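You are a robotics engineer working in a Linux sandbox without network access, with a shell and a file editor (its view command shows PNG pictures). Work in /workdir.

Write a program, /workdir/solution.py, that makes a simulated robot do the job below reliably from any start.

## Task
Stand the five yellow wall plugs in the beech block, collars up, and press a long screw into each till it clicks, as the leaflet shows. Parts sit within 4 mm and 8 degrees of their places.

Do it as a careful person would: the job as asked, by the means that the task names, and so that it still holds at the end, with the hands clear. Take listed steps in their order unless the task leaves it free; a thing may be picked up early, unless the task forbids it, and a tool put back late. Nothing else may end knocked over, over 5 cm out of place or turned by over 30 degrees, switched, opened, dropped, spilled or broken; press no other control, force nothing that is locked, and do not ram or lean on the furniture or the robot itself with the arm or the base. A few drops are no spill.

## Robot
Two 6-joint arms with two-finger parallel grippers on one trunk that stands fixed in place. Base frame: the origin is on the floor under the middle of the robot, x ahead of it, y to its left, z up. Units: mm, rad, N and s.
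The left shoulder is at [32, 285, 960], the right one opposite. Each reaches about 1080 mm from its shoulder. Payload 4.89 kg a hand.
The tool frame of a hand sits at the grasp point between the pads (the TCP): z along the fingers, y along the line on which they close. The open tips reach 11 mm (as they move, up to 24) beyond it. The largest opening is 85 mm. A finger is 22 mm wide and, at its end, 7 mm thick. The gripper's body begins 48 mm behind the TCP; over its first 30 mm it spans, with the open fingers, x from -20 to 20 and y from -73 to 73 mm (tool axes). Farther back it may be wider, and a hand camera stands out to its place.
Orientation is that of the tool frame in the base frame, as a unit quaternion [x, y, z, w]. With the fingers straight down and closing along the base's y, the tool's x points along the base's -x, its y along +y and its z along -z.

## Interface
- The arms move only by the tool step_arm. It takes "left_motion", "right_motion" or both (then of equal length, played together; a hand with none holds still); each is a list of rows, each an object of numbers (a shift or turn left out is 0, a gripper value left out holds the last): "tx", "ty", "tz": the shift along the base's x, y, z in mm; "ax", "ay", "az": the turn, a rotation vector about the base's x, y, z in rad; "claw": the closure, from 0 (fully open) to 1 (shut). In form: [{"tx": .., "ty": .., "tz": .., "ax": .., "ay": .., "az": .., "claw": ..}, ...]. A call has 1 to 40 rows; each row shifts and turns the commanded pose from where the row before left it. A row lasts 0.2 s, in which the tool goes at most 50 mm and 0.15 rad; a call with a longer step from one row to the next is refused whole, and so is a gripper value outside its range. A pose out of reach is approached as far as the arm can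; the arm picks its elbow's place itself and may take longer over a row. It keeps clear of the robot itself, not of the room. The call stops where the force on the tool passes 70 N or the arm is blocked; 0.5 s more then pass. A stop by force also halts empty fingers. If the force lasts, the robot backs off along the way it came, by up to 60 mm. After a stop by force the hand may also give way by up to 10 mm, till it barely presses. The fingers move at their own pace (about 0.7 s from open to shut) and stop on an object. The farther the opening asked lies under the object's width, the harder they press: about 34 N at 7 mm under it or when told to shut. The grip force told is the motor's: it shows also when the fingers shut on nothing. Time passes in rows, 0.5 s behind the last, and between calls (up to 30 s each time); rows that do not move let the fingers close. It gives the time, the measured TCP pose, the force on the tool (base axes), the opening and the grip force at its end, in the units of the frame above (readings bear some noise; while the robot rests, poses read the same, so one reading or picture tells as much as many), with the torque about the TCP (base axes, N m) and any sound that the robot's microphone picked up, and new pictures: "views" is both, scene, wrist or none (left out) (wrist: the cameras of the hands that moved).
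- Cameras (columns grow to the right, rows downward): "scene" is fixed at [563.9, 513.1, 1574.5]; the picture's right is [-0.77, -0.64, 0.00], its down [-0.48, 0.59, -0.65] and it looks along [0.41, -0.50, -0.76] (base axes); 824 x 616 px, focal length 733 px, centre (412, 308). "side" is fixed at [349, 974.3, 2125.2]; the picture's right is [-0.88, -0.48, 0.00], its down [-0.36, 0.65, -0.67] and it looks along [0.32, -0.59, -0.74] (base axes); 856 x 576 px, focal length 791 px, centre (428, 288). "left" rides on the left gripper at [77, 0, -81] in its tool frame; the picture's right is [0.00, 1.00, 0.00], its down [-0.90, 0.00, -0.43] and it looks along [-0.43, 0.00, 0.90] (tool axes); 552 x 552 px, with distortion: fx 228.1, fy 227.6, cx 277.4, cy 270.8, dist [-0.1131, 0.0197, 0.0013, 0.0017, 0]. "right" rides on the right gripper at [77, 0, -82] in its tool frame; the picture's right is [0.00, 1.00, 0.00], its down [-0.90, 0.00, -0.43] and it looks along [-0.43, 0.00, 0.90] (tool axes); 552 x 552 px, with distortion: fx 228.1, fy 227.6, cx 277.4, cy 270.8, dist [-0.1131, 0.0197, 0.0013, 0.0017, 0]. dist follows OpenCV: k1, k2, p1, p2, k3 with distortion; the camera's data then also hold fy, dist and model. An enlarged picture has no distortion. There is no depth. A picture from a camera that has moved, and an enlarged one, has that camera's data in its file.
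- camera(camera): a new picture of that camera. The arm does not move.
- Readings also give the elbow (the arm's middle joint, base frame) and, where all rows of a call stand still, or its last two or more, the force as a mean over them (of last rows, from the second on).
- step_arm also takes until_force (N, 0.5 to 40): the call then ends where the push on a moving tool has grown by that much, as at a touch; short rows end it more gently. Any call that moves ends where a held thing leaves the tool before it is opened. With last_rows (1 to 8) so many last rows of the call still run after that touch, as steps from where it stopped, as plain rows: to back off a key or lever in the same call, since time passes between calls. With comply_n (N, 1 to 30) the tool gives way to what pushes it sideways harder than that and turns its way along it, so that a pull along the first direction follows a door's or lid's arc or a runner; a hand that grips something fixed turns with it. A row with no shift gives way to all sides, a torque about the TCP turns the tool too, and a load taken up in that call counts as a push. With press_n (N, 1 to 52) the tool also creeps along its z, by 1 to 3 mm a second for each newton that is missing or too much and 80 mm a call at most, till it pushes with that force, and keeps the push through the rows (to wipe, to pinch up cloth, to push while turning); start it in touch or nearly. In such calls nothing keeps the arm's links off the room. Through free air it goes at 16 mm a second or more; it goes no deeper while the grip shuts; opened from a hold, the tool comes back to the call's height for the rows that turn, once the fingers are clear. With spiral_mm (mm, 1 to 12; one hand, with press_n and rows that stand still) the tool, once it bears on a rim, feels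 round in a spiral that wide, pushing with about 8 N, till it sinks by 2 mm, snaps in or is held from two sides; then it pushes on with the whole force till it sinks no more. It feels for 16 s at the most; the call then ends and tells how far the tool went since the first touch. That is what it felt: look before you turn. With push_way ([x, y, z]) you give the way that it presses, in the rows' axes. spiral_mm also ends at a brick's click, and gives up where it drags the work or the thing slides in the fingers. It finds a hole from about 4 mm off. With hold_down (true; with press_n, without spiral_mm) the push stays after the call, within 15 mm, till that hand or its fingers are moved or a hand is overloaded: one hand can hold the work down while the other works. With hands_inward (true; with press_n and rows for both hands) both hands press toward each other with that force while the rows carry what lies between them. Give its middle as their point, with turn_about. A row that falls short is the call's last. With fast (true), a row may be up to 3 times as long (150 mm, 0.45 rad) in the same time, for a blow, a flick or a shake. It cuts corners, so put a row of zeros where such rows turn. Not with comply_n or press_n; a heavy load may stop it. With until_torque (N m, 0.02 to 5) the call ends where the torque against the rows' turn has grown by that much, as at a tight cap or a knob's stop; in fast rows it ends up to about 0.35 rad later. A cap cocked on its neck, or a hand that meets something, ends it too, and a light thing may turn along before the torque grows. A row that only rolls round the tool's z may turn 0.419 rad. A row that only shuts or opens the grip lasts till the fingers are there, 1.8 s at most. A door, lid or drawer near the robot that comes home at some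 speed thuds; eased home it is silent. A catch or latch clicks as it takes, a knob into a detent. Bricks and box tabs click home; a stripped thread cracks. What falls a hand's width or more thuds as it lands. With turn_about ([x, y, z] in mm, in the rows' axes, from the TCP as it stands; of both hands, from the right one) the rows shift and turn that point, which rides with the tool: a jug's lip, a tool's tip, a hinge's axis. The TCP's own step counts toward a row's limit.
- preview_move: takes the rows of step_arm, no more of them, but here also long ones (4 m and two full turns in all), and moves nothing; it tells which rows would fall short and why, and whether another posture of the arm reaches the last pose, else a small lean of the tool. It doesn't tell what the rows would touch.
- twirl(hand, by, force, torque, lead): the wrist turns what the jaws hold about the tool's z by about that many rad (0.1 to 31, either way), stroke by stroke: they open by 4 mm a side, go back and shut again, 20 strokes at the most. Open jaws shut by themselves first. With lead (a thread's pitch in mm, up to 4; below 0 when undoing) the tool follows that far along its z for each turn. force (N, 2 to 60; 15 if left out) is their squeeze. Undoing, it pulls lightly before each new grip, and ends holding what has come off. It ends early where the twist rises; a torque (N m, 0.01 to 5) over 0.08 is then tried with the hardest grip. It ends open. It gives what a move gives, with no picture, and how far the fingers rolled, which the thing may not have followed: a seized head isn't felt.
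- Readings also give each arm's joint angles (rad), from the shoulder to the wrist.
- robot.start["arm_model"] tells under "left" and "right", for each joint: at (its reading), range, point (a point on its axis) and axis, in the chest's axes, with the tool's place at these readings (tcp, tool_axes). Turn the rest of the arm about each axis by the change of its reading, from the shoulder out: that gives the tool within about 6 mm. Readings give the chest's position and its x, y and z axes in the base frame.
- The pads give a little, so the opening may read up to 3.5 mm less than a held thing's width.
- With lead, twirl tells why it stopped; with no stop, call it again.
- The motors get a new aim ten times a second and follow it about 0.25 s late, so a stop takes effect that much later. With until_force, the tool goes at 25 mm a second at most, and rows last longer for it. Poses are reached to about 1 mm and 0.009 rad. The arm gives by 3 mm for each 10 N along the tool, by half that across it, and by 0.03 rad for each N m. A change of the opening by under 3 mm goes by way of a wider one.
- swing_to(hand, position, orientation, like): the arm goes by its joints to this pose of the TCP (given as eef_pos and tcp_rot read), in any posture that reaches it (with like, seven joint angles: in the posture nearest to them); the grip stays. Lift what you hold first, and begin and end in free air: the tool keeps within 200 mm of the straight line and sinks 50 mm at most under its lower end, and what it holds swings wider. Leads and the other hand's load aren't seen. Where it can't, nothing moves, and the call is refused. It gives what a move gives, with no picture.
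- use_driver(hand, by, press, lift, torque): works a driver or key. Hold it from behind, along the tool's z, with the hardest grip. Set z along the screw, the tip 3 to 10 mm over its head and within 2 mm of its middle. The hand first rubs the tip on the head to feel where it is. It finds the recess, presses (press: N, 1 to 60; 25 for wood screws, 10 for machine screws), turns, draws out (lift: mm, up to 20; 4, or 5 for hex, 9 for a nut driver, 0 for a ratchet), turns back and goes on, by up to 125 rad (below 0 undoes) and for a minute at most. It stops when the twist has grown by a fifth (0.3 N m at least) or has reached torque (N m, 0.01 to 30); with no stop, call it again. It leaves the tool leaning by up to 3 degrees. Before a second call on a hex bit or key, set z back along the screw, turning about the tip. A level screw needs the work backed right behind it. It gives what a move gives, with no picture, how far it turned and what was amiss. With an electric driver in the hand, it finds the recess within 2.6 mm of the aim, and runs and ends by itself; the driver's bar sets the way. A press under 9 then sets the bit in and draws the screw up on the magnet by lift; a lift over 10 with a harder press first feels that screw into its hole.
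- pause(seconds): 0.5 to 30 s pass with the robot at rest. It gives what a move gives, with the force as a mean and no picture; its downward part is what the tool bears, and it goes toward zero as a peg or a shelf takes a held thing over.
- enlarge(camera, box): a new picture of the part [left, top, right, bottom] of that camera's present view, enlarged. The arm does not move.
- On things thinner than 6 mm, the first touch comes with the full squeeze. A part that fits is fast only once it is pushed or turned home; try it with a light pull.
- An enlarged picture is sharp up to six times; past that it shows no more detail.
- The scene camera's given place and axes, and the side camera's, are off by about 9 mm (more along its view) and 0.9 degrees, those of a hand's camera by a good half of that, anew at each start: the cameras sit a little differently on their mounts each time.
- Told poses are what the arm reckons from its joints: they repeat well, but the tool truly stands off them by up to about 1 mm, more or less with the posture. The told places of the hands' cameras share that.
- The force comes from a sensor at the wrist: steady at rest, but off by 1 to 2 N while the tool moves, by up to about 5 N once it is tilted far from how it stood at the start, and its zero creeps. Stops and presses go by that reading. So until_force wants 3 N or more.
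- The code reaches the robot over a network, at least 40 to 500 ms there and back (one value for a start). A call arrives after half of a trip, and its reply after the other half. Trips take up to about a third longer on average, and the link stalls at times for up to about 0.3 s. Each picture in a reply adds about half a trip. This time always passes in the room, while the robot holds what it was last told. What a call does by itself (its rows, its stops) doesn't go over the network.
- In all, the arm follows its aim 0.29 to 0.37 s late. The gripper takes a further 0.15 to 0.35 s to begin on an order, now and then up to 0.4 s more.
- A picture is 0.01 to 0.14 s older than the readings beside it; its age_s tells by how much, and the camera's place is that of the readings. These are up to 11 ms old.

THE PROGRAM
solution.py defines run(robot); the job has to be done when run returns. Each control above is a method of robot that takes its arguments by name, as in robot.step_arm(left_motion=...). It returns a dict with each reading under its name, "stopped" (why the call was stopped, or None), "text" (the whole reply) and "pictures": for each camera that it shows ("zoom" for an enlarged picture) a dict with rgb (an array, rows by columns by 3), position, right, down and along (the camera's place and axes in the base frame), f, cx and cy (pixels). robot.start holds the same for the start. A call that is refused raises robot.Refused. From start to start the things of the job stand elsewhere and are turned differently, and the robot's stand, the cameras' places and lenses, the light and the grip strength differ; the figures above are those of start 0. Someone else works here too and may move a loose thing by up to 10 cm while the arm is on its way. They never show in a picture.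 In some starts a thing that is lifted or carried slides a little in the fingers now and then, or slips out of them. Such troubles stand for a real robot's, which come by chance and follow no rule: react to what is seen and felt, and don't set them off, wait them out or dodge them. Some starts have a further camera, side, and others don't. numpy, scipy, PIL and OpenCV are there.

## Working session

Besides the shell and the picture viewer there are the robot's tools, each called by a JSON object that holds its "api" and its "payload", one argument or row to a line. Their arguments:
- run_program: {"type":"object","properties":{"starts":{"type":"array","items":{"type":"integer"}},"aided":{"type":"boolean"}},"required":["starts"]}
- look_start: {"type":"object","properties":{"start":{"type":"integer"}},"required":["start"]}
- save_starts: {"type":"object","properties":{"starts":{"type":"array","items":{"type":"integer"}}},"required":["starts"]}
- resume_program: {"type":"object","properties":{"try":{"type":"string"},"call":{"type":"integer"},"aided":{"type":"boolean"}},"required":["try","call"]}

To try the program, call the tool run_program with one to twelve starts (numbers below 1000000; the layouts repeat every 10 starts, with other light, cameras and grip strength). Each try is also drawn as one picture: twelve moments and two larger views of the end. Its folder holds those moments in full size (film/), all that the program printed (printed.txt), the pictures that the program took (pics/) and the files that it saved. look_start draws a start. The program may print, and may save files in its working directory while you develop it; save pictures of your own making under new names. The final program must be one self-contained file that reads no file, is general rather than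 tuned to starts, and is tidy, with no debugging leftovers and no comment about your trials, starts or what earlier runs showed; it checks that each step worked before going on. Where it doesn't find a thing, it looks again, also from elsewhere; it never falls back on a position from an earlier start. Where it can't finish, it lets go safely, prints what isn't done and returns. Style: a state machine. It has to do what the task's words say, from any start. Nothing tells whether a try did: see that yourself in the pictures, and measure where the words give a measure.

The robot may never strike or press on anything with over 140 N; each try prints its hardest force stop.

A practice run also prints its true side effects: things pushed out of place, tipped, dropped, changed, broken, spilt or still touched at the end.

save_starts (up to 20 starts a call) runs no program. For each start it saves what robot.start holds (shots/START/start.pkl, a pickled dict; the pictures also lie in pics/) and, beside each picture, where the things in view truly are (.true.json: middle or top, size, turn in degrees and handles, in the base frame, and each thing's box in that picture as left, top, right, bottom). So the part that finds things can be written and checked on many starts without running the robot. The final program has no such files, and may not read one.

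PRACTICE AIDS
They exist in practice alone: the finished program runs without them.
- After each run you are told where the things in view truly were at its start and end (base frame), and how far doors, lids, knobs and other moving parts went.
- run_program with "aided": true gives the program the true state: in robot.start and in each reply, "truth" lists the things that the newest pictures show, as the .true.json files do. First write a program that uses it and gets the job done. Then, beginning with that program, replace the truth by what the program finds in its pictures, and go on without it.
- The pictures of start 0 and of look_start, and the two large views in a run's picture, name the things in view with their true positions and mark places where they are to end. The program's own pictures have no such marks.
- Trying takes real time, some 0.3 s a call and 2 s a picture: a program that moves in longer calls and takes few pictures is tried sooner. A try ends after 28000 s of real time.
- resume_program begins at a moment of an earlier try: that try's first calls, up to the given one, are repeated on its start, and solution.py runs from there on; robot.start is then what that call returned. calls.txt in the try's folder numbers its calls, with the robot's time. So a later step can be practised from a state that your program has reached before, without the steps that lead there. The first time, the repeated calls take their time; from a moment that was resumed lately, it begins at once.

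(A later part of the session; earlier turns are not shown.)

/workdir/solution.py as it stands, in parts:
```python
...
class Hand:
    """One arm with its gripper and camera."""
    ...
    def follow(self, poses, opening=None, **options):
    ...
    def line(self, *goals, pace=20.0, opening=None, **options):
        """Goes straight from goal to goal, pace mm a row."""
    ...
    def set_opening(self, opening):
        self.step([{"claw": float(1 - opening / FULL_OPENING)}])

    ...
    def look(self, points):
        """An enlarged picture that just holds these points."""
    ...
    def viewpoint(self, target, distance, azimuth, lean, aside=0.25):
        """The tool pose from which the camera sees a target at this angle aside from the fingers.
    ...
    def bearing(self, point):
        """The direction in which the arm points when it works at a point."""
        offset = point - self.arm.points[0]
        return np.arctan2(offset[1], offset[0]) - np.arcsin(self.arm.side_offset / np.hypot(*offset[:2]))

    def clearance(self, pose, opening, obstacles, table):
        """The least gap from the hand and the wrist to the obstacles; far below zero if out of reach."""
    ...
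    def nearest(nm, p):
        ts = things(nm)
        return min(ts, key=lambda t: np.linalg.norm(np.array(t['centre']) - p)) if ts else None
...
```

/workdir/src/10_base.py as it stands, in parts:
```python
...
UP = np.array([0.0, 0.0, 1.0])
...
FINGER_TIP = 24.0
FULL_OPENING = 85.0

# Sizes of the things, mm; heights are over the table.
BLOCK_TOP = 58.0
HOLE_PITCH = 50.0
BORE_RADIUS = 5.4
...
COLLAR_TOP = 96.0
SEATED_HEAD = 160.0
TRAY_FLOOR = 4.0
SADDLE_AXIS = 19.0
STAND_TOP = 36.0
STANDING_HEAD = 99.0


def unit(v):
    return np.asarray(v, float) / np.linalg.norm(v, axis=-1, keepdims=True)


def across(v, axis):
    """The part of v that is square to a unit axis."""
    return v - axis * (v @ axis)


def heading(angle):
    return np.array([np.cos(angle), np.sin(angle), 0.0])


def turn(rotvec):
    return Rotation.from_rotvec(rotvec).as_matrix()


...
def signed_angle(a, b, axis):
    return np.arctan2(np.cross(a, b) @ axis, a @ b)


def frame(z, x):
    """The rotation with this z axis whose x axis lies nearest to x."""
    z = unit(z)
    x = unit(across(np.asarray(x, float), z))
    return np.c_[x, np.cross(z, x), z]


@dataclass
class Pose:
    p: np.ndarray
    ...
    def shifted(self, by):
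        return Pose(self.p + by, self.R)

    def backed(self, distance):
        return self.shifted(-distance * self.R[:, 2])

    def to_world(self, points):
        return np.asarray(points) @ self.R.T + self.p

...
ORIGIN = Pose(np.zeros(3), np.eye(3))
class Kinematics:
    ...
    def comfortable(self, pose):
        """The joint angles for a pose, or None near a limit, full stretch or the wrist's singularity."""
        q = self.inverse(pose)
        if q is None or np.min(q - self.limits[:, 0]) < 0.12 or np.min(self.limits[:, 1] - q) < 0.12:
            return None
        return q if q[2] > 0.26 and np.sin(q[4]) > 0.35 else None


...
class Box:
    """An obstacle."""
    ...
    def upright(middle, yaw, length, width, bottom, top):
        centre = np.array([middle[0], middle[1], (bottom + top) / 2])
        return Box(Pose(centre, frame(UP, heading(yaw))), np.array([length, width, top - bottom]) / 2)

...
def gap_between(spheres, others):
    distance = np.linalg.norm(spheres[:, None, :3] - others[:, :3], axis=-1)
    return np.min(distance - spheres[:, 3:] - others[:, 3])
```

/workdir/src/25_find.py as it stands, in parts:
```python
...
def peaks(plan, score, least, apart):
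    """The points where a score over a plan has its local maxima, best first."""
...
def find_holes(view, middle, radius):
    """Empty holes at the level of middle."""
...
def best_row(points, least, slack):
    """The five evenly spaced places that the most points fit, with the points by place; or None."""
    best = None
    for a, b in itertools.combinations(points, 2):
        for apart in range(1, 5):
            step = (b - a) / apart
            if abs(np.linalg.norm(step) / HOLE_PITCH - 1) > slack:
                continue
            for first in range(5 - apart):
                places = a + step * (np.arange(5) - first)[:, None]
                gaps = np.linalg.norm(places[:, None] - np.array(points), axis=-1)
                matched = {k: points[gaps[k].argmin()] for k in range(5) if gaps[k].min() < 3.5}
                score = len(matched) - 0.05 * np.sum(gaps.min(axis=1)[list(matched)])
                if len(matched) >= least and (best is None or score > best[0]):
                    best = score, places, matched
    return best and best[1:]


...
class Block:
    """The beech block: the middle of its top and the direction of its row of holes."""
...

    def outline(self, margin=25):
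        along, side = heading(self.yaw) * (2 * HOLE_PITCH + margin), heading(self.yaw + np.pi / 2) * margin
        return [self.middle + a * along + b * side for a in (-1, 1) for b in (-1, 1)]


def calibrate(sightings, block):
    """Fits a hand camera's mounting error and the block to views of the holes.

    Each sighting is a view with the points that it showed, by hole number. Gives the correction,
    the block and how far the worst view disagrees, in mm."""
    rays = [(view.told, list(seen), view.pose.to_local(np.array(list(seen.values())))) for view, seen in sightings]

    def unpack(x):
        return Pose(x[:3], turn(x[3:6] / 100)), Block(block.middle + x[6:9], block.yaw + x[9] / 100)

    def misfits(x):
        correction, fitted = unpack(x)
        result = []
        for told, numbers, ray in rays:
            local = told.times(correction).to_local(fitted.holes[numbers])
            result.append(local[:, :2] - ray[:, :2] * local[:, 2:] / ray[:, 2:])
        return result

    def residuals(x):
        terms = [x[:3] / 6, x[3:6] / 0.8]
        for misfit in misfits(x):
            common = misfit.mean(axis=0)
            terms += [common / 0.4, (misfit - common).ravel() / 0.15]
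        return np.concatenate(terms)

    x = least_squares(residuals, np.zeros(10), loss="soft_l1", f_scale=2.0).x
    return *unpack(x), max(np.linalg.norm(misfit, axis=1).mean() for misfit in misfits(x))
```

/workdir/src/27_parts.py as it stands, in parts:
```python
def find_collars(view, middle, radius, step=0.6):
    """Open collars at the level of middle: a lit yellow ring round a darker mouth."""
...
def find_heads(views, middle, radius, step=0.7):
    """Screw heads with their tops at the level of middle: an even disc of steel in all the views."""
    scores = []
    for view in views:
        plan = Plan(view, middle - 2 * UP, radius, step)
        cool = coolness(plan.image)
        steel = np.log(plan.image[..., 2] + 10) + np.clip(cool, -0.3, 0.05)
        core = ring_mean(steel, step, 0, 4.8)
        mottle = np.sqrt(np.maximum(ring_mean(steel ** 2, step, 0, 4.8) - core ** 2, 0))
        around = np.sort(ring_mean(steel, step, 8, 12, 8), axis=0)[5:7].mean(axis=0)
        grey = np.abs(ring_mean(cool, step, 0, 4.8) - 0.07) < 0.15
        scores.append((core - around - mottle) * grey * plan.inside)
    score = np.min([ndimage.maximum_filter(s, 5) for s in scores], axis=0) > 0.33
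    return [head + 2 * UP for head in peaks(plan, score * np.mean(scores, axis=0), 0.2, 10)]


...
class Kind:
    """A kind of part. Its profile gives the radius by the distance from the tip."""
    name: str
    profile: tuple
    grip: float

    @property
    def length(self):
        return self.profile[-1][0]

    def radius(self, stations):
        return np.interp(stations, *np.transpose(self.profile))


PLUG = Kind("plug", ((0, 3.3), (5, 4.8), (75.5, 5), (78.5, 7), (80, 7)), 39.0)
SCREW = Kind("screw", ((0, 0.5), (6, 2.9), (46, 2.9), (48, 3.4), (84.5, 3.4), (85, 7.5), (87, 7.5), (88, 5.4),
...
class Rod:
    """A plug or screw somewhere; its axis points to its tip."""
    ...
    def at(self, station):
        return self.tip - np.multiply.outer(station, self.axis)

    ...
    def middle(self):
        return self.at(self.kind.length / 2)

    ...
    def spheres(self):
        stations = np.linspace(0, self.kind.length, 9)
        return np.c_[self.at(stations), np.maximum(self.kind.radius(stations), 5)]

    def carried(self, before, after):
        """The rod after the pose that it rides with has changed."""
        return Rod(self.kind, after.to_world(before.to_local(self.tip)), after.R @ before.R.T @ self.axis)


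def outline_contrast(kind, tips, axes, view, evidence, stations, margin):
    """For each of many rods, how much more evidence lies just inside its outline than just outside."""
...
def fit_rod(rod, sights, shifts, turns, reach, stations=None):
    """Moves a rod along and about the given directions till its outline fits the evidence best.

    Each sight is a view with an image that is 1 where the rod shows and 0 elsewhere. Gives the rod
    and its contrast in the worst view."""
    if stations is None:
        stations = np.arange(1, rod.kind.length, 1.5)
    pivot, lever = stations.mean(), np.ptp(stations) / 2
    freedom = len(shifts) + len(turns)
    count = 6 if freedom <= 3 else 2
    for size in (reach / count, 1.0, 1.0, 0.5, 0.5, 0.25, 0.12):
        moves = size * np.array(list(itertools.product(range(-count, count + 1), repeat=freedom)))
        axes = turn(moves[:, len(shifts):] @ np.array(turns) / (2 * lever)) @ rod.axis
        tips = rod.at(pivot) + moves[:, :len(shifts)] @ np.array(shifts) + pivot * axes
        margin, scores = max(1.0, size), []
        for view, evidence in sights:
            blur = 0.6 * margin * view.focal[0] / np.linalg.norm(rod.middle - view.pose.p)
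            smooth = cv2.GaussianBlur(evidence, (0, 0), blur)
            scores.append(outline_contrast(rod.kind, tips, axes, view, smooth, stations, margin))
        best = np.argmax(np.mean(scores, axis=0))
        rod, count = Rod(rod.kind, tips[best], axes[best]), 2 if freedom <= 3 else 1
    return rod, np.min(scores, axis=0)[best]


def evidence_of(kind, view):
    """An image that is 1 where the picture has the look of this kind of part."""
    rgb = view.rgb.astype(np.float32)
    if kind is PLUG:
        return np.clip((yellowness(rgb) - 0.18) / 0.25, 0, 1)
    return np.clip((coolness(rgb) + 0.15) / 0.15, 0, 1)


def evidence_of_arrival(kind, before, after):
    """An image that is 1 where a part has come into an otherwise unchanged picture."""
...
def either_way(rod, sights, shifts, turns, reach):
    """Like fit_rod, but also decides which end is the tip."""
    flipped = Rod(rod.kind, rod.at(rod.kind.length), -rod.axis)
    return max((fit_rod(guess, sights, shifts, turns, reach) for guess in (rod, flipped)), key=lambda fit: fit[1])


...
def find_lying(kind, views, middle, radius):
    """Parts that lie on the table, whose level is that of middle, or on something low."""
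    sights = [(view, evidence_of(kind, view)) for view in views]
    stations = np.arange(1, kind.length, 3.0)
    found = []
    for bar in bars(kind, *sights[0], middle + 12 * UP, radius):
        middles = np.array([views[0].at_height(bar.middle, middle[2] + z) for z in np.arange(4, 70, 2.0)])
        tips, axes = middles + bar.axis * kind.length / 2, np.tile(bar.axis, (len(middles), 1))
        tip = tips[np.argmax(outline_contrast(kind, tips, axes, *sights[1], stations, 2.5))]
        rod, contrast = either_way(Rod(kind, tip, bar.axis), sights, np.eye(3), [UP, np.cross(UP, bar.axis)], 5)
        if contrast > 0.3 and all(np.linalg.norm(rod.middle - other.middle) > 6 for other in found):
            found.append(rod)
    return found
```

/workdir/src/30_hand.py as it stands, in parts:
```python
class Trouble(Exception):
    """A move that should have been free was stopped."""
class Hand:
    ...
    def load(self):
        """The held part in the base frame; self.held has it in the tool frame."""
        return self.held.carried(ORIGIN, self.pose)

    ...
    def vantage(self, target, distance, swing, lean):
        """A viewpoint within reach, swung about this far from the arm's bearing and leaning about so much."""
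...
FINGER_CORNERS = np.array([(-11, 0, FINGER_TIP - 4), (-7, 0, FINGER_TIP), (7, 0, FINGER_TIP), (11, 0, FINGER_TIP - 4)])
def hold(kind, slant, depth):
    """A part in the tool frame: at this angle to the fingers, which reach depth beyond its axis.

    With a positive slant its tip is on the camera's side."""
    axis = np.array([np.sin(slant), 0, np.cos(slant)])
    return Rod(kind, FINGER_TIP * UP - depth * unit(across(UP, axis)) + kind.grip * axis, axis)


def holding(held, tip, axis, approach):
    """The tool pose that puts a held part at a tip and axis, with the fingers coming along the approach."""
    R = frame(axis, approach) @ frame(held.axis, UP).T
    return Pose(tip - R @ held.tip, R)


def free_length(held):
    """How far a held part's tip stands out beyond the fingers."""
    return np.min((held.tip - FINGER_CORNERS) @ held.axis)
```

```bash
cd /workdir && cat > src/35_bench.py <<'E'


@dataclass
class Grasp:
    """How a hand takes a part: the part where it is, the part in the tool frame, and the fingers' way."""
    hand: Hand
    rod: Rod
    held: Rod
    approach: np.ndarray

    @property
    def pose(self):
        return holding(self.held, self.rod.tip, self.rod.axis, self.approach)

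    @property
    def lookout(self):
        """The pose for a last look at the part."""
        return self.pose.shifted(125 * UP) if self.rod.upright else self.pose.backed(110)


class Bench:
    """What is known of the things on the table, and the plans that follow from it."""

    def __init__(self):
        self.block = None
        self.contents = [None] * 5
        self.loose = []
        self.saddles = []
        self.stand = []

    @property
    def table(self):
        return self.block.table if self.block else SEARCH_LEVEL

    def mouth(self, place, kind):
        """The opening that takes this kind of part at a place."""
        return self.block.holes[place] + UP * (0 if kind is PLUG else COLLAR_TOP - BLOCK_TOP)

    def open_places(self, kind):
        return [place for place in range(5) if self.contents[place] is (None if kind is PLUG else PLUG)]

    def box(self, middle, yaw, length, width, height):
        return Box.upright(middle, yaw, length, width, self.table - 50, self.table + height)

    def obstacles(self, ground=0.0, but=None):
        """Boxes round the table up to a height and round all known things, except the part at a point."""
        boxes = [self.box(np.array([1500, 0]), 0, 2000, 4000, ground if self.block else SEATED_HEAD)]
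        parts = []
        if self.block:
            boxes.append(self.box(self.block.middle, self.block.yaw, 250, 50, BLOCK_TOP))
            boxes.append(self.box(self.block.middle, self.block.yaw, 260, 90, PLATE_TOP))
            parts += [self.box(hole, 0, 14, 14, COLLAR_TOP if kind is PLUG else SEATED_HEAD)
                      for hole, kind in zip(self.block.holes, self.contents) if kind]
        for rod in self.loose:
            top = max(rod.tip[2], rod.at(rod.kind.length)[2]) + (0 if rod.upright else 6)
            length = max(rod.kind.length * np.hypot(*rod.axis[:2]), 14)
            parts.append(self.box(rod.middle, np.arctan2(rod.axis[1], rod.axis[0]), length, 14, top - self.table))
        parts = [box for box in parts if but is None or np.linalg.norm((box.pose.p - but)[:2]) > 6]
        return boxes + self.saddles + self.stand + parts

    def note_loose(self, rods):
        """Takes in newly seen parts, with the saddles that they lie on or the stand that they are in."""
        self.loose = rods
        standing = np.array([rod.tip for rod in rods if rod.upright])
        if len(standing) > 1:
            a, b = max(itertools.combinations(standing, 2), key=lambda ends: np.linalg.norm(ends[1] - ends[0]))
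            length = 2 * STAND_LENGTH - 44 - np.linalg.norm(b - a)
            self.stand = [self.box((a + b) / 2, np.arctan2(*(b - a)[1::-1]), length, 60, STAND_TOP)]
        for rod in rods:
            if not rod.upright and self.on_saddles(rod) and len(self.saddles) < 10:
                yaw = np.arctan2(rod.axis[1], rod.axis[0])
                self.saddles += [self.box(rod.at(station), yaw, 8, 19, SADDLE_AXIS) for station in (14, 66)]

    def on_saddles(self, rod):
        return rod.kind is PLUG and abs(rod.middle[2] - self.table - SADDLE_AXIS) < 3.5 and abs(rod.axis[2]) < 0.08

    def upright_approach(self, hand, held, tip, above):
        """The best way for the fingers to a part that stands with its tip here, or None.

        The hand must also be free to back off and to go this far up."""
        obstacles, options = self.obstacles(but=tip), []
        for swing in np.arange(-1.3, 1.31, 0.1):
            approach = heading(hand.bearing(tip) + swing)
            pose = holding(held, tip, -UP, approach)
            gap = hand.clearance([pose, pose.backed(35), pose.shifted(above * UP)], OPENING, obstacles)
            options.append((min(gap, 20) - 6 * swing ** 2, gap, approach))
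        _, gap, approach = max(options, key=lambda option: option[0])
        return approach if gap > 3 else None

    def insertion(self, hand, held):
        """The place for a held part, the farthest that can be reached, with the fingers' way there; or None."""
        kind = held.kind
        places = sorted(self.open_places(kind), key=lambda k: -np.linalg.norm(self.block.holes[k] - hand.arm.points[0]))
        for place in places:
            tip = self.mouth(place, kind) - UP * kind.sink
            approach = self.upright_approach(hand, held, tip, kind.sink + kind.hover)
            if approach is not None:
                return place, approach
        return None

    def standing_grasps(self, hands, rod):
        held = hold(rod.kind, np.radians(55), 8)
        for hand in sorted(hands, key=lambda hand: np.linalg.norm(rod.tip - hand.arm.points[0])):
            approach = self.upright_approach(hand, held, rod.tip, 125)
            if approach is not None:
                yield Grasp(hand, rod, held, approach)

    def lying_grasps(self, hands, rod, slants):
        """Grasps of a lying part at these slants, in degrees, the firmest first."""
        point = rod.at(rod.kind.grip)
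        floor = self.table + TRAY_FLOOR + 2 if self.on_saddles(rod) else max(point[2] - 6, self.table)
        corners = np.vstack([FINGER_CORNERS + [0, side * (OPENING / 2 + 6.5), 0] for side in (-1, 1)])
        obstacles, options = self.obstacles(ground=-10, but=rod.middle), []
        for hand, slant, roll in itertools.product(hands, np.radians(slants), np.radians(np.arange(-32, 33, 4))):
            approach = turn(roll * rod.axis) @ unit(across(-UP, rod.axis))
            room = np.min(Grasp(hand, rod, hold(rod.kind, slant, 0), approach).pose.to_world(corners)[:, 2]) - floor
            depth = min(room / -approach[2], 7)
            if depth > 1.5:
                grasp = Grasp(hand, rod, hold(rod.kind, slant, depth), approach)
                gap = hand.clearance([grasp.pose, grasp.lookout, grasp.pose.shifted(40 * UP)], OPENING, obstacles)
                merit = depth - 5 * abs(abs(slant) - np.radians(60)) - 3 * abs(roll) + min(gap, 2)
                options += [(merit, grasp)] if gap > -2 else []
        return [grasp for _, grasp in sorted(options, key=lambda option: -option[0])]

    def grasp_for_block(self, hands, rod):
        """A grasp with which a part can go straight into the block, or None."""
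        grasps = self.standing_grasps(hands, rod) if rod.upright else self.lying_grasps(hands, rod, (60, 65, 70))[:12]
        return next((grasp for grasp in grasps if self.insertion(grasp.hand, grasp.held)), None)

    def post(self, watcher, mouth, normal, other):
        """Where a free hand sees a mouth across the plane of the other hand's pads, clear of that arm; or None."""
        target, obstacles, options = mouth + 30 * UP, self.obstacles(ground=150), []
        for swing, lean in itertools.product(np.arange(-1.6, 1.61, 0.1), (0.85, 0.7)):
            azimuth = watcher.bearing(target) + swing
            pose = watcher.viewpoint(target, 370, azimuth, lean, -0.1)
            square, off_row = abs(heading(azimuth) @ normal), abs(np.sin(azimuth - self.block.yaw))
            if square > 0.6 and watcher.clearance([pose], FULL_OPENING, obstacles[:1]) > 0:
                gap = gap_between(watcher.spheres(pose, FULL_OPENING), other)
                options += [(square + 2 * min(off_row, 0.45) + lean - 0.1 * swing ** 2, pose)] if gap > 45 else []
        return max(options, key=lambda option: option[0])[1] if options else None
E
cat > src/40_job.py <<'E'


class State(Enum):
    FIND_BLOCK = auto()
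    CALIBRATE = auto()
    INSPECT = auto()
    CHOOSE = auto()
    FIND_PARTS = auto()
    PICK = auto()
    CARRY = auto()
    ALIGN = auto()
    INSERT = auto()
    VERIFY = auto()
    RESEAT = auto()
    RECOVER = auto()
    FINISH = auto()


class Job:
    """The state machine. Each state is the method of its name and returns the next state."""

    def __init__(self, robot):
        self.robot = robot
        self.hands = [Hand(robot, "left"), Hand(robot, "right")]
        self.bench = Bench()
        self.calibrated = False
        self.inspected = False
        self.kind = PLUG
        self.given_up = set()
        self.setbacks = 0
        self.reseats = [0] * 5
        self.grasp = self.place = self.approach = self.mouth = None

    def run(self):
        state = State.FIND_BLOCK
        while state is not State.FINISH and self.setbacks <= MOST_SETBACKS:
            try:
                state = getattr(self, state.name.lower())()
            except (Trouble, self.robot.Refused) as trouble:
                state = self.setback(str(trouble), State.RECOVER)
        self.finish()

    def setback(self, what, state):
        print(f"Setback: {what}")
        self.setbacks += 1
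        return state

    # Moves and looks

    @property
    def worker(self):
        return self.grasp.hand

    def other(self, hand):
        return self.hands[hand is self.hands[0]]

    def free_hand(self, point):
        """The empty hand that is nearest to a point."""
        return min(self.hands, key=lambda hand: (hand.held is not None, np.linalg.norm(point - hand.arm.points[0])))

    def travel(self, hand, goal, opening=None):
        """Takes a hand to a pose over all known things, with the other arm out of its way."""
        other, width = self.other(hand), max(hand.opening, opening or 0)
        route = hand.route(goal, self.bench.obstacles(ground=20), width)
        swept = np.vstack([hand.spheres(pose, width) for pose in route])
        if not other.held and gap_between(swept, other.spheres(other.pose, other.opening)) < 35:
            self.park(other)
        if not hand.follow(route, opening):
            raise Trouble(f"the {hand.name} hand was stopped on its way")

    def park(self, hand):
        pose = Pose(np.array([520, np.sign(hand.arm.points[0][1]) * 520, 1080]), frame(-UP, heading(np.pi)))
        if np.linalg.norm(hand.pose.p - pose.p) > 20:
            hand.follow(hand.route(pose, self.bench.obstacles(ground=20), hand.opening))

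    def look_from(self, hand, middle, radius, distance, swing, lean):
        self.travel(hand, hand.vantage(middle, distance, swing, lean), FULL_OPENING)
        return hand.look(middle, radius)

    def survey(self, middle, radius):
        """Pictures of a place from above and from two sides."""
        hand = self.free_hand(middle)
        return [self.look_from(hand, middle, radius, 370, *way) for way in ((0, 0.1), (-1.0, 0.45), (1.0, 0.45))]

    def search_spots(self, first):
        """Places on the table to look at, in the order of their distance from a likely y."""
        return [np.array([880, y, self.bench.table]) for y in sorted(np.arange(-450, 551, 250), key=lambda y: abs(y - first))]

    def marks(self, views, middle, radius):
        """Where holes, collars and seated heads show, each as the point of the block's top under it."""
        collars, heads = UP * (COLLAR_TOP - BLOCK_TOP), UP * (SEATED_HEAD - BLOCK_TOP)
        found = {None: [point for view in views for point in find_holes(view, middle, radius)], PLUG: [], SCREW: []}
        for view in views if self.calibrated else []:
            found[PLUG] += [point - collars for point in find_collars(view, middle + collars, radius)]
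            if self.kind is SCREW:
                found[SCREW] += [point - heads for point in find_heads([view], middle + heads, radius)[:12]]
        return found

    def find_mouth(self, view, guess):
        found = (find_holes if self.kind is PLUG else find_collars)(view, guess, 22)
        return nearest(found, guess, 7)

    def let_go(self, hand):
        """Opens the fingers a little and draws them back."""
        hand.held = None
        hand.set_opening(OPENING + 1)
        hand.line(hand.pose.backed(35), pace=8)

    # States

    def find_block(self):
        """Searches for a row of five holes, whatever is in them."""
        last = self.bench.block
        spots = [last.middle] if last else []
        for spot in spots + [spot + BLOCK_TOP * UP for spot in self.search_spots(0)]:
            for swing, lean in ((0, 0.2), (-1.0, 0.45), (1.0, 0.45)):
                view = self.look_from(self.free_hand(spot), spot, 240, 380, swing, lean)
                row = best_row(sum(self.marks([view], spot, 240).values(), []), 5, 0.03 if self.calibrated else 0.12)
                if row is None:
                    continue
                holes = row[0]
                if not self.calibrated:
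                    holes = view.pose.p + (holes - view.pose.p) * HOLE_PITCH / np.linalg.norm(holes[1] - holes[0])
                self.bench.block = Block.through(holes, last)
                return State.INSPECT if self.calibrated else State.CALIBRATE
        return self.setback("the block is not to be seen", State.FINISH)

    def calibrate(self):
        """Finds how each hand's camera sits, from views of the holes and a touch on the block's top."""
        bench, sightings = self.bench, {}
        for hand in self.hands[::-1]:
            sightings[hand] = []
            for way in ((300, 0, 0.1), (260, -1.1, 0.2), (260, 1.1, 0.2), (250, 0, 0.6), (260, 0, -0.35)):
                view = self.look_from(hand, bench.block.middle, 135, *way)
                row = best_row(find_holes(view, bench.block.middle, 150), 4, 0.1)
                if row:
                    sightings[hand].append((view, {bench.block.place_of(point): point for point in row[1].values()}))
            if len(sightings[hand]) < 4:
                return self.setback("the block is not where it was", State.FIND_BLOCK)
            hand.correction, block, misfit = fit_mount(sightings[hand], bench.block)
            if misfit > 1.5:
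                return self.setback("the views of the block disagree", State.FIND_BLOCK)
            bench.block = block
        top = self.touch_block(self.hands[0])
        if top is None:
            return self.setback("the block's top was not felt", State.FIND_BLOCK)
        for hand in self.hands:
            hand.correction, bench.block, _ = fit_mount(sightings[hand], bench.block, top)
        self.calibrated = self.inspected = True
        return State.CHOOSE

    def touch_block(self, hand):
        """The height of the block's top, felt between two holes; None if it is not where it seemed."""
        block = self.bench.block
        spot = min(block.holes[1:] + block.holes[:-1], key=lambda p: np.linalg.norm(p / 2 - hand.arm.points[0])) / 2
        for lean in np.arange(0, 0.6, 0.05):
            ahead = heading(hand.bearing(spot))
            R = frame(np.sin(lean) * ahead - np.cos(lean) * UP, -ahead)
            pose = Pose(spot - UP * np.min(FINGER_CORNERS @ R[2]) - across(FINGER_TIP * R[:, 2], UP), R)
            if hand.arm.comfortable(pose.shifted(40 * UP)) is not None:
                break
        self.travel(hand, pose.shifted(30 * UP), 2)
        touched = not hand.line(pose.shifted(8 * UP), pace=5, until_force=4)
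        touched = touched or not hand.line(pose.shifted(-8 * UP), pace=1, until_force=4)
        top = np.min(hand.pose.to_world(FINGER_CORNERS)[:, 2])
        hand.line(pose.shifted(30 * UP))
        return top if touched and abs(top - spot[2]) < 7 else None

    def inspect(self):
        """Reads where the block is and what each of its places holds."""
        bench = self.bench
        views = self.survey(bench.block.middle + 40 * UP, 160)
        marks = self.marks(views[1:], bench.block.middle, 160)
        row = best_row(sum(marks.values(), []), 5, 0.02)
        block = Block.through(row[0], bench.block) if row else bench.block
        shown = [[kind for kind in (SCREW, PLUG, None) if nearest(marks[kind], hole, 3.5) is not None]
                 for hole in block.holes]
        if sum(map(bool, shown)) < 3:
            return self.setback("the block is not where it was", State.FIND_BLOCK)
        bench.block, self.inspected = block, True
        for place, kinds in enumerate(shown):
            expected = bench.contents[place]
            if kinds and expected not in kinds and kinds[0] is not SCREW:
                bench.contents[place] = kinds[0]
            elif expected not in kinds and self.reseats[place] < 2 and not any(hand.held for hand in self.hands):
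                self.place, self.inspected = place, False
                return self.setback(f"place {place + 1} does not look right", State.RESEAT)
        return State.CHOOSE

    def choose(self):
        """Decides what comes next: all plugs go in before the screws."""
        bench = self.bench
        if self.grasp and self.worker.held:
            return State.CARRY
        kind = next((kind for kind in (PLUG, SCREW) if bench.open_places(kind) and kind not in self.given_up), None)
        if kind is not self.kind and not self.inspected:
            return State.INSPECT
        if kind is None:
            return State.FINISH
        self.kind = kind
        for rod in bench.loose:
            self.grasp = bench.grasp_for_block(self.hands, rod) if rod.kind is kind else None
            if self.grasp:
                return State.PICK
        return State.FIND_PARTS

    def find_parts(self):
        """Searches the table for loose parts of the kind that is due."""
        bench = self.bench
        for spot in self.search_spots(300 if self.kind is PLUG else -200):
            views = self.survey(spot + 40 * UP, 230)
            rods = []
            if self.kind is SCREW:
                heads = find_heads(views, spot + STANDING_HEAD * UP, 240)
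                rods = sorted((Rod(SCREW, head - SCREW.length * UP, -UP) for head in heads), key=lambda rod: rod.tip[1])
            if not rods:
                rods = sorted(find_lying(self.kind, views, spot, 250), key=lambda rod: rod.middle[0])
            bench.note_loose(rods)
            if any(bench.grasp_for_block(self.hands, rod) for rod in rods):
                return State.CHOOSE
        self.given_up.add(self.kind)
        return self.setback(f"no {self.kind.name} is within reach", State.CHOOSE)

    def sight_part(self, view, rod):
        """The part as a close picture shows it, or None if it is not there."""
        if rod.upright:
            head = nearest(find_heads([view], rod.at(rod.kind.length), 24), rod.at(rod.kind.length), 7)
            return None if head is None else Rod(rod.kind, head - rod.kind.length * UP, -UP)
        seen, contrast = either_way(rod, [(view, evidence_of(rod.kind, view))], np.eye(3)[:2], [UP], 8)
        return seen if contrast > 0.45 and seen.axis @ rod.axis > 0 else None

    def take(self, grasp):
        """Brings the open fingers to a part and shuts them; tells whether they hold it."""
        hand, rod, pose = grasp.hand, grasp.rod, grasp.pose
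        near = [pose.backed(35).shifted(60 * UP), pose.backed(35)] if rod.upright else []
        if hand.line(*near, pose.backed(10), pace=5, until_force=6):
            if not hand.line(pose, pace=1.5, until_force=4):
                hand.line(hand.pose.backed(0.8))
        if np.linalg.norm(hand.pose.p - pose.p) < 4.5:
            hand.set_opening(0)
            if abs(hand.opening - 2 * rod.kind.radius(rod.kind.grip) + 0.7) < 2.2:
                held = rod.carried(hand.pose, ORIGIN)
                hand.held = Rod(rod.kind, held.tip * [1, 0, 1], unit(held.axis * [1, 0, 1]))
                return True
        self.let_go(hand)
        return False

    def post_watcher(self, poses):
        """Sets the free hand where it sees the tip go in; tells whether there is such a place."""
        hand, watcher = self.worker, self.other(self.worker)
        held, mouth = hand.held or self.grasp.held, self.bench.mouth(self.place, self.kind)
        low = holding(held, mouth, -UP, self.approach)
        arm = np.vstack([hand.spheres(pose, OPENING) for pose in [low, low.shifted(self.kind.hover * UP)] + poses])
        post = self.bench.post(watcher, mouth, low.R[:, 1], arm)
        if post is not None and np.linalg.norm(watcher.pose.p - post.p) > 45:
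            self.travel(watcher, post, FULL_OPENING)
        return post is not None

    def pick(self):
        bench, grasp, hand = self.bench, self.grasp, self.worker
        self.place, self.approach = bench.insertion(hand, grasp.held)
        self.travel(hand, grasp.lookout, OPENING)
        self.post_watcher([grasp.pose, grasp.lookout])
        seen = self.sight_part(hand.look(grasp.rod.middle + 30 * UP * grasp.rod.upright, 62), grasp.rod)
        if seen is None:
            bench.loose = []
            return self.setback(f"the {self.kind.name} is not where it was", State.FIND_PARTS)
        bench.loose = [rod for rod in bench.loose if rod is not grasp.rod]
        grasp.rod = seen
        if not self.take(grasp):
            return self.setback(f"the fingers did not get the {self.kind.name}", State.FIND_PARTS)
        if not hand.line(hand.pose.shifted((42 if seen.upright else 25) * UP), pace=5, until_force=12):
            self.let_go(hand)
            return self.setback(f"the {self.kind.name} does not come free", State.FIND_PARTS)
        return State.CARRY

    def carry(self):
        """Brings the part over its place and looks for the mouth there."""
        bench, hand = self.bench, self.worker
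        plan = bench.insertion(hand, hand.held)
        if plan is None:
            return self.setback("no place can be reached with this grip", State.FINISH)
        self.place, self.approach = plan
        before, mouth = hand.pose, bench.mouth(self.place, self.kind)
        self.travel(hand, holding(hand.held, mouth + self.kind.hover * UP, -UP, self.approach))
        self.mouth = self.find_mouth(hand.look(mouth, 30), mouth)
        if self.mouth is None:
            self.travel(hand, before)
            return self.setback("the mouth is not where it was", State.INSPECT)
        return State.ALIGN

    def align(self):
        """Lowers the tip to the mouth; the free hand's camera shows how the part really sits in the fingers."""
        hand, watcher, kind = self.worker, self.other(self.worker), self.kind
        watched = self.post_watcher([])
        focus = self.mouth + 40 * UP
        before = watcher.look(focus, 70) if watched else None
        seen_mouth = self.find_mouth(before, self.mouth) if watched else None
        for height in (14, 5):
            if not hand.line(holding(hand.held, self.mouth + height * UP, -UP, self.approach), pace=5, until_force=5):
                hand.line(hand.pose.shifted(8 * UP))
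            if seen_mouth is None:
                continue
            normal, expected = hand.pose.R[:, 1], hand.load
            ray = seen_mouth - before.pose.p
            shift = seen_mouth + ray * ((self.mouth - seen_mouth) @ normal) / (ray @ normal) - self.mouth
            after = watcher.look(focus, 70)
            stations = np.arange(1, kind.length, 1.0)
            stations = stations[(stations < free_length(hand.held) - 14) | ((stations > 62) & (kind is PLUG))]
            rod, contrast = fit_rod(Rod(kind, expected.tip + shift, expected.axis),
                                    [(after, evidence_of_arrival(kind, before, after))],
                                    [np.cross(UP, normal), UP], [normal], 12, stations)
            print("  align", shift, "tip", rod.tip - shift - expected.tip, "tilt %.1f c %.2f" % (np.degrees(signed_angle(expected.axis, rod.axis, normal)), contrast))  # DEV
            if contrast > 0.25:
                hand.held = Rod(kind, rod.tip - shift, rod.axis).carried(hand.pose, ORIGIN)
        return State.INSERT

    def insert(self):
        """Feels the tip into the mouth, giving way to pushes from the side, and presses a screw home."""
        hand, kind, mouth = self.worker, self.kind, self.mouth
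        room = free_length(hand.held) - 4

        def sink(depth, force):
            return hand.line(holding(hand.held, mouth - min(depth, room) * UP, -UP, self.approach), pace=2, until_force=force)

        hand.clicked = False
        if hand.load.tip[2] > mouth[2]:
            sink(-3, 5)
        rest = hand.force
        for _ in range(5):
            if sink(kind.sink if kind is PLUG else 11, 7):
                break
            push = across(hand.force - rest, UP)
            print("  stop at", mouth[2] - hand.load.tip[2], hand.force - rest)  # DEV
            mouth = mouth + np.clip(0.25 * push, -1.5, 1.5)
        if mouth[2] - hand.load.tip[2] < 9:
            hand.line(holding(hand.held, mouth + kind.hover * UP, -UP, self.approach), pace=5)
            return self.setback(f"the {kind.name} does not go in", State.CARRY)
        if kind is SCREW:
            sink(kind.sink + 8, 22)
        print("  sunk", mouth[2] - hand.load.tip[2], hand.force - rest, hand.clicked)  # DEV
        self.let_go(hand)
        return State.VERIFY

    def verify(self):
        """Checks from the side that the part stands at its right height."""
        bench, hand, kind = self.bench, self.worker, self.kind
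        top = bench.block.holes[self.place] + UP * ((COLLAR_TOP if kind is PLUG else SEATED_HEAD) - BLOCK_TOP)
        view = self.other(hand).look(top - 30 * UP, 70)
        seen = nearest(find_collars(view, top, 22) if kind is PLUG else find_heads([view], top, 22), top, 4)
        print("  verify", None if seen is None else seen - top)  # DEV
        bench.contents[self.place], self.inspected = kind, False
        if kind is SCREW and not hand.clicked and self.reseats[self.place] < 2:
            return self.setback("the screw did not click", State.RESEAT)
        return State.CHOOSE if seen is not None else State.INSPECT

    def reseat(self):
        """Takes a new grip on a part that stands too high at its place, to push it home."""
        self.reseats[self.place] += 1
        self.mouth = self.bench.mouth(self.place, self.kind)
        rod = Rod(self.kind, self.mouth - 16 * UP, -UP)
        self.grasp = next(self.bench.standing_grasps(self.hands, rod), None)
        if self.grasp is None:
            return State.INSPECT
        self.approach = self.grasp.approach
        self.travel(self.worker, self.grasp.lookout, OPENING)
        self.post_watcher([self.grasp.lookout])
        return State.INSERT if self.take(self.grasp) else State.INSPECT

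    def recover(self):
        """After a loss or a stop: frees the hands and starts again from what can be seen."""
        for hand in self.hands:
            if hand.held and hand.opening < 3:
                hand.held = None
        self.bench.loose = []
        return State.INSPECT if self.calibrated else State.FIND_BLOCK

    def finish(self):
        for hand in self.hands:
            hand.held = None
            self.park(hand)
        plugs, screws = (sum(kind in kinds for kind in self.bench.contents) for kinds in ((PLUG, SCREW), (SCREW,)))
        if screws == 5:
            print("Done: five plugs stand in the block, each with its screw pressed home.")
        else:
            print(f"Not done: {5 - plugs} of the plugs and {5 - screws} of the screws are not in place.")


def run(robot):
    Job(robot).run()
E
python - <<'E'
s=open('src/10_base.py').read()
s=s.replace("BLOCK_TOP = 58.0\n","PLATE_TOP = 8.0\nBLOCK_TOP = 58.0\n").replace("STAND_TOP = 36.0\n","STAND_TOP = 36.0\nSTAND_LENGTH = 200.0\n")
s=s.replace("FULL_OPENING = 85.0\n","FULL_OPENING = 85.0\nOPENING = 19.0\n")
s=s.replace("STANDING_HEAD = 99.0\n","""STANDING_HEAD = 99.0

# The first look assumes a table of usual height; its true height is then measured.
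SEARCH_LEVEL = 750.0
MOST_SETBACKS = 25
""")
s=s.replace('''def frame(z, x):''','''def nearest(points, target, within):
    """The point that is nearest to a target, or None if there is none within this distance."""
    close = [point for point in points if np.linalg.norm(point - target) < within]
    return min(close, key=lambda point: np.linalg.norm(point - target), default=None)


def frame(z, x):''')
open('src/10_base.py','w').write(s)
s=open('src/25_find.py').read()
i=s.index("    def outline(self"); j=s.index("def calibrate(")
s=s[:i]+'''    def place_of(self, point):
        return int(np.argmin(np.linalg.norm(self.holes - point, axis=1)))

    @staticmethod
    def through(holes, last):
        """The block with this row of holes, numbered as when it was last seen."""
        along = holes[-1] - holes[0]
        if last and along @ heading(last.yaw) < 0:
            along = -along
        return Block(holes.mean(axis=0), np.arctan2(along[1], along[0]))


'''+s[j:]
s=s.replace("def calibrate(sightings, block):","def fit_mount(sightings, block, top=None):")
s=s.replace('''    Each sighting is a view with the points that it showed, by hole number. Gives the correction,
    the block and how far the worst view disagrees, in mm."""''','''    Each sighting is a view with the points that it showed, by place; top is the block's height, if
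    known. Gives the correction, the block and how far the worst view disagrees, in mm."""''')
s=s.replace("terms = [x[:3] / 6, x[3:6] / 0.8]","terms = [x[:3] / 6, x[3:6] / 0.8, [0 if top is None else (block.middle[2] + x[8] - top) / 0.2]]")
# least-squares row
s=s.replace('''    return best and best[1:]
''','''    if best is None:
        return None
    step, first = np.polyfit(list(best[1]), list(best[1].values()), 1)
    return first + step * np.arange(5)[:, None], best[1]
''').replace("best = score, places, matched","best = score, matched")
open('src/25_find.py','w').write(s)
s=open('src/27_parts.py').read()
s=s.replace('''    """A kind of part. Its profile gives the radius by the distance from the tip."""
    name: str
    profile: tuple
    grip: float
''','''    """A kind of part, with its sizes in mm."""
    name: str
    grip: float  # from the tip to where the fingers hold it
    hover: float  # how high the tip is brought over the mouth that takes it
    sink: float  # how deep the tip is taken into that mouth
    profile: tuple  # the radius by the distance from the tip
''')
i=s.index('PLUG = Kind'); j=s.index('@dataclass\nclass Rod')
s=s[:i]+'''PLUG = Kind("plug", 39, 54, 26, ((0, 3.3), (5, 4.8), (75.5, 5), (78.5, 7), (80, 7)))
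SCREW = Kind("screw", 57, 70, 29,
             ((0, 0.5), (6, 2.9), (46, 2.9), (48, 3.4), (84.5, 3.4), (85, 7.5), (87, 7.5), (88, 5.4), (93, 5.4)))


'''+s[j:]
s=s.replace('an even disc of steel in all the views','an even disc of steel, in two views if there are several')
s=s.replace("score = np.min([ndimage.maximum_filter(s, 5) for s in scores], axis=0) > 0.33","agreed = np.sort([ndimage.maximum_filter(score, 5) for score in scores], axis=0)[-2:].min(axis=0) > 0.33")
s=s.replace("peaks(plan, score * np.mean(scores, axis=0), 0.2, 10)","peaks(plan, agreed * np.maximum(scores, 0).mean(axis=0), 0.2, 10)")
s=s.replace("and its contrast in the worst view.","and its median contrast.").replace("return rod, np.min(scores, axis=0)[best]","return rod, np.median(scores, axis=0)[best]")
s=s.replace("tip = tips[np.argmax(outline_contrast(kind, tips, axes, *sights[1], stations, 2.5))]","tip = tips[np.argmax(sum(outline_contrast(kind, tips, axes, *sight, stations, 2.5) for sight in sights))]")
open('src/27_parts.py','w').write(s)
E
cat > dev/log.py <<'E'


# ---- dev logger ----
import pickle as _pk, traceback as _tb
np.set_printoptions(precision=1, suppress=True, linewidth=200)
_out = []
def print(*a): _out.append(' '.join(('%.1f' % x) if isinstance(x, float) else str(x) for x in a))
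class _Rec:
    def __init__(s, robot):
        s._r = robot; s.start = robot.start; s.Refused = robot.Refused; s.log = []; s.tag = ''; s.truth = robot.start.get('truth'); s.n = 0
        s.last = {k: v for k, v in robot.start.items() if k.startswith(('left', 'right', 'time'))}
    def __getattr__(s, name):
        f = getattr(s._r, name)
        def g(**kw):
            r = f(**kw); s.n += 1
            s.last.update({k: v for k, v in r.items() if k.startswith(('left_', 'right_', 'time'))})
            if r.get('pictures') and 'truth' in r: s.truth = r['truth']
            j = getattr(s, 'job', None)
            e = dict(n=s.n, name=name, tag=s.tag, cam=kw.get('camera'), read=dict(s.last), heard=r.get('heard'), stopped=r.get('stopped'), truth=r.get('truth') if r.get('pictures') else None,
                     pics={k: {a: b for a, b in p.items() if a != 'rgb'} for k, p in (r.get('pictures') or {}).items()},
                     corr={h.name: (h.correction.p, h.correction.R) for h in j.hands} if j else None, block=j and j.bench.block and (j.bench.block.middle, j.bench.block.yaw))
            s.log.append(e)
            if r.get('heard') or r.get('stopped'): print('   [%d] heard=%s stop=%s' % (s.n, r.get('heard'), (r.get('stopped') or '')[:60]))
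            return r
        return g
def _wrap(name):
    f = getattr(Job, name)
    def g(self):
        self.robot.tag = name; self.robot.job = self
        print('%s n=%d t=%s' % (name.upper(), self.robot.n, self.robot.last.get('time_s')))
        r = f(self)
        if name in ('calibrate', 'inspect', 'find_block') and self.bench.block: print('  block', self.bench.block.middle, np.degrees(self.bench.block.yaw), [k and k.name[0] for k in self.bench.contents])
        if name == 'find_parts': print('  parts', *['%s%s' % (x.middle, np.round(x.axis * 10).astype(int)) for x in self.bench.loose])
        return r
    setattr(Job, name, g)
for _s in State: _wrap(_s.name.lower())
_run = run
def run(robot):
    rec = _Rec(robot)
    try: _run(rec)
    except Exception: print(_tb.format_exc()); raise
    finally:
        open('out.txt', 'w').write('\n'.join(_out) + '\n')
        st = {k: v for k, v in robot.start.items() if k != 'pictures'}
        st['pictures'] = {k: {a: b for a, b in p.items() if a != 'rgb'} for k, p in robot.start['pictures'].items()}
        _pk.dump(dict(start=st, log=rec.log), open('log.pkl', 'wb'))
        import builtins; builtins.print(*[l for l in _out if l.startswith(('Setback', 'Done', 'Not done'))][-6:], sep=' | ')
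E
cat > dev/build.sh <<'E'
#!/bin/sh
# build.sh dev [extra.py ...] | build.sh final
cd /workdir
if [ "$1" = dev ]; then shift; cat src/*.py "$@" dev/log.py > solution.py; else cat src/*.py | grep -v '# DEV$' > solution.py; fi
python -m py_compile solution.py && rm -rf __pycache__; wc -l solution.py
E
chmod +x dev/build.sh; dev/build.sh dev; python -m pyflakes solution.py 2>&1 | head
```

```text
1348 solution.py
python3.13: No module named pyflakes
```

{"api": "run_program", "payload": {
  "starts": [1],
  "aided": true
}}

```text
start 1: the program ran to its end; ended at 298 s after 104 calls; force stops 0; side effects: frame plug is still touched; pressed on ply bench with the arm or base; picture: runs/008_start1/film.png
truly, at the start (base frame, mm): beech plug block middle [815.0, 102.0, 769.0], turned -145.0 degrees; yellow wall plug middle [869.0, 360.0, 759.0], turned -1.0 degrees; yellow wall plug middle [907.0, 360.0, 759.0], turned -1.0 degrees; yellow wall plug middle [945.0, 360.0, 759.0], turned -1.0 degrees; yellow wall plug middle [983.0, 360.0, 759.0], turned -1.0 degrees; yellow wall plug middle [1021.0, 360.0, 759.0], turned -1.0 degrees; long frame screw middle [894.0, -98.0, 793.0], turned -97.0 degrees; long frame screw middle [888.0, -136.0, 793.0], turned -74.0 degrees; long frame screw middle [885.0, -175.0, 793.0], turned -51.0 degrees; long frame screw middle [880.0, -215.0, 793.0], turned -28.0 degrees; long frame screw middle [873.0, -255.0, 793.0], turned -5.0 degrees
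truly, at the end (base frame, mm): beech plug block middle [815.0, 102.0, 769.0], turned -145.0 degrees; yellow wall plug middle [896.0, 160.0, 796.0], turned 1.0 degrees; yellow wall plug middle [856.0, 131.0, 796.0], turned -5.0 degrees; yellow wall plug middle [519.0, 520.0, 1060.0], turned 31.0 degrees; yellow wall plug middle [980.0, 360.0, 759.0], turned -1.0 degrees; yellow wall plug middle [1018.0, 360.0, 759.0], turned -1.0 degrees; long frame screw middle [894.0, -98.0, 793.0], turned -97.0 degrees; long frame screw middle [888.0, -136.0, 793.0], turned -74.0 degrees; long frame screw middle [885.0, -175.0, 793.0], turned -51.0 degrees; long frame screw middle [880.0, -215.0, 793.0], turned -28.0 degrees; long frame screw middle [873.0, -255.0, 793.0], turned -5.0 degrees
Setback: the plug is not where it was | Setback: the plug does not go in | Setback: no place can be reached with this grip | Not done: 3 of the plugs and 5 of the screws are not in place.
```

```bash
cd /workdir && ls runs | tail -3 && cat runs/008_start1/out.txt && wc -l src/*
```

```text
007_start8
007_start9
008_start1
FIND_BLOCK n=0 t=0.0
  block [816.9 107.3 796.4] 35.5 [None, None, None, None, None]
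CALIBRATE n=2 t=4.8
   [28] heard=None stop=stopped in row 11 (left hand): the force on the tool changed
  block [814.8 102.4 798.3] 35.4 [None, None, None, None, None]
CHOOSE n=29 t=84.4
FIND_PARTS n=29 t=84.4
  parts [868.7 360.2 758.1][ 0 10 -1] [907.3 360.4 756.6][ 0 10  0] [945.5 360.2 756.5][ 0 10  0] [983.5 360.5 756.9][ 0 10 -1] [1021.6  360.4  757.1][ 0 10 -1]
CHOOSE n=35 t=100.5
PICK n=35 t=100.5
CARRY n=42 t=132.2
ALIGN n=44 t=140.0
  align [ 1.1 -0.2  0.1] tip [-4.2  0.6 -0.7] tilt 2.9 c 0.57
  align [ 1.1 -0.2  0.1] tip [-0.4  0.1  0.9] tilt 0.3 c 0.53
INSERT n=49 t=145.3
  sunk 26.4 [ 0.  -0.2  0.4] False
VERIFY n=53 t=155.2
  verify [-0.6 -0.9  0. ]
CHOOSE n=54 t=155.2
PICK n=54 t=155.2
Setback: the plug is not where it was
FIND_PARTS n=57 t=163.8
  parts [906.1 360.3 758.6][ 0 10 -1] [944.3 360.5 758.4][ 0 10 -1] [982.5 360.5 758. ][ 0 10 -1] [1020.7  360.6  757.6][ 0 10 -1]
CHOOSE n=63 t=180.2
PICK n=63 t=180.2
CARRY n=69 t=206.1
ALIGN n=71 t=213.9
  align [ 0.9 -0.2 -0.3] tip [-7.6  1.5  0.6] tilt 6.1 c 0.65
  align [ 0.9 -0.2 -0.3] tip [ 0.   0.  -0.2] tilt 0.0 c 0.59
INSERT n=76 t=220.0
  sunk 27.0 [ 0.1 -0.1  0.4] False
VERIFY n=80 t=228.9
  verify [-0.1 -0.7  0. ]
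CHOOSE n=81 t=228.9
PICK n=81 t=228.9
CARRY n=88 t=249.2
ALIGN n=90 t=257.0
  align [ 1.3 -0.3  0.1] tip [-5.1  1.2 -0.2] tilt 4.6 c 0.67
  align [ 1.3 -0.3  0.1] tip [ 0.2 -0.   0.1] tilt -0.1 c 0.59
INSERT n=95 t=263.1
   [97] heard=None stop=stopped in row 10 (left hand): the arm was blocked (forearm 
  stop at -7.7 [ 0.3  0.4 -0.6]
   [98] heard=None stop=stopped in row 11 (left hand): the arm was blocked (forearm 
  stop at -7.9 [ 0.   0.6 -0.6]
   [99] heard=None stop=stopped in row 11 (left hand): the arm was blocked (forearm 
  stop at 1.4 [-4.2  2.5 -0.6]
   [100] heard=None stop=stopped in row 4 (left hand): the arm was blocked (forearm o
  stop at -10.5 [ 0.1  0.5 -0.8]
   [101] heard=None stop=stopped in row 12 (left hand): the arm was blocked (forearm 
  stop at -9.8 [ 0.4  0.3 -0.8]
Setback: the plug does not go in
CARRY n=102 t=284.4
Setback: no place can be reached with this grip
FINISH n=102 t=284.4
Not done: 3 of the plugs and 5 of the screws are not in place.
  211 src/10_base.py
   55 src/20_view.py
  152 src/25_find.py
  179 src/27_parts.py
  174 src/30_hand.py
  140 src/35_bench.py
  390 src/40_job.py
 1301 total
```

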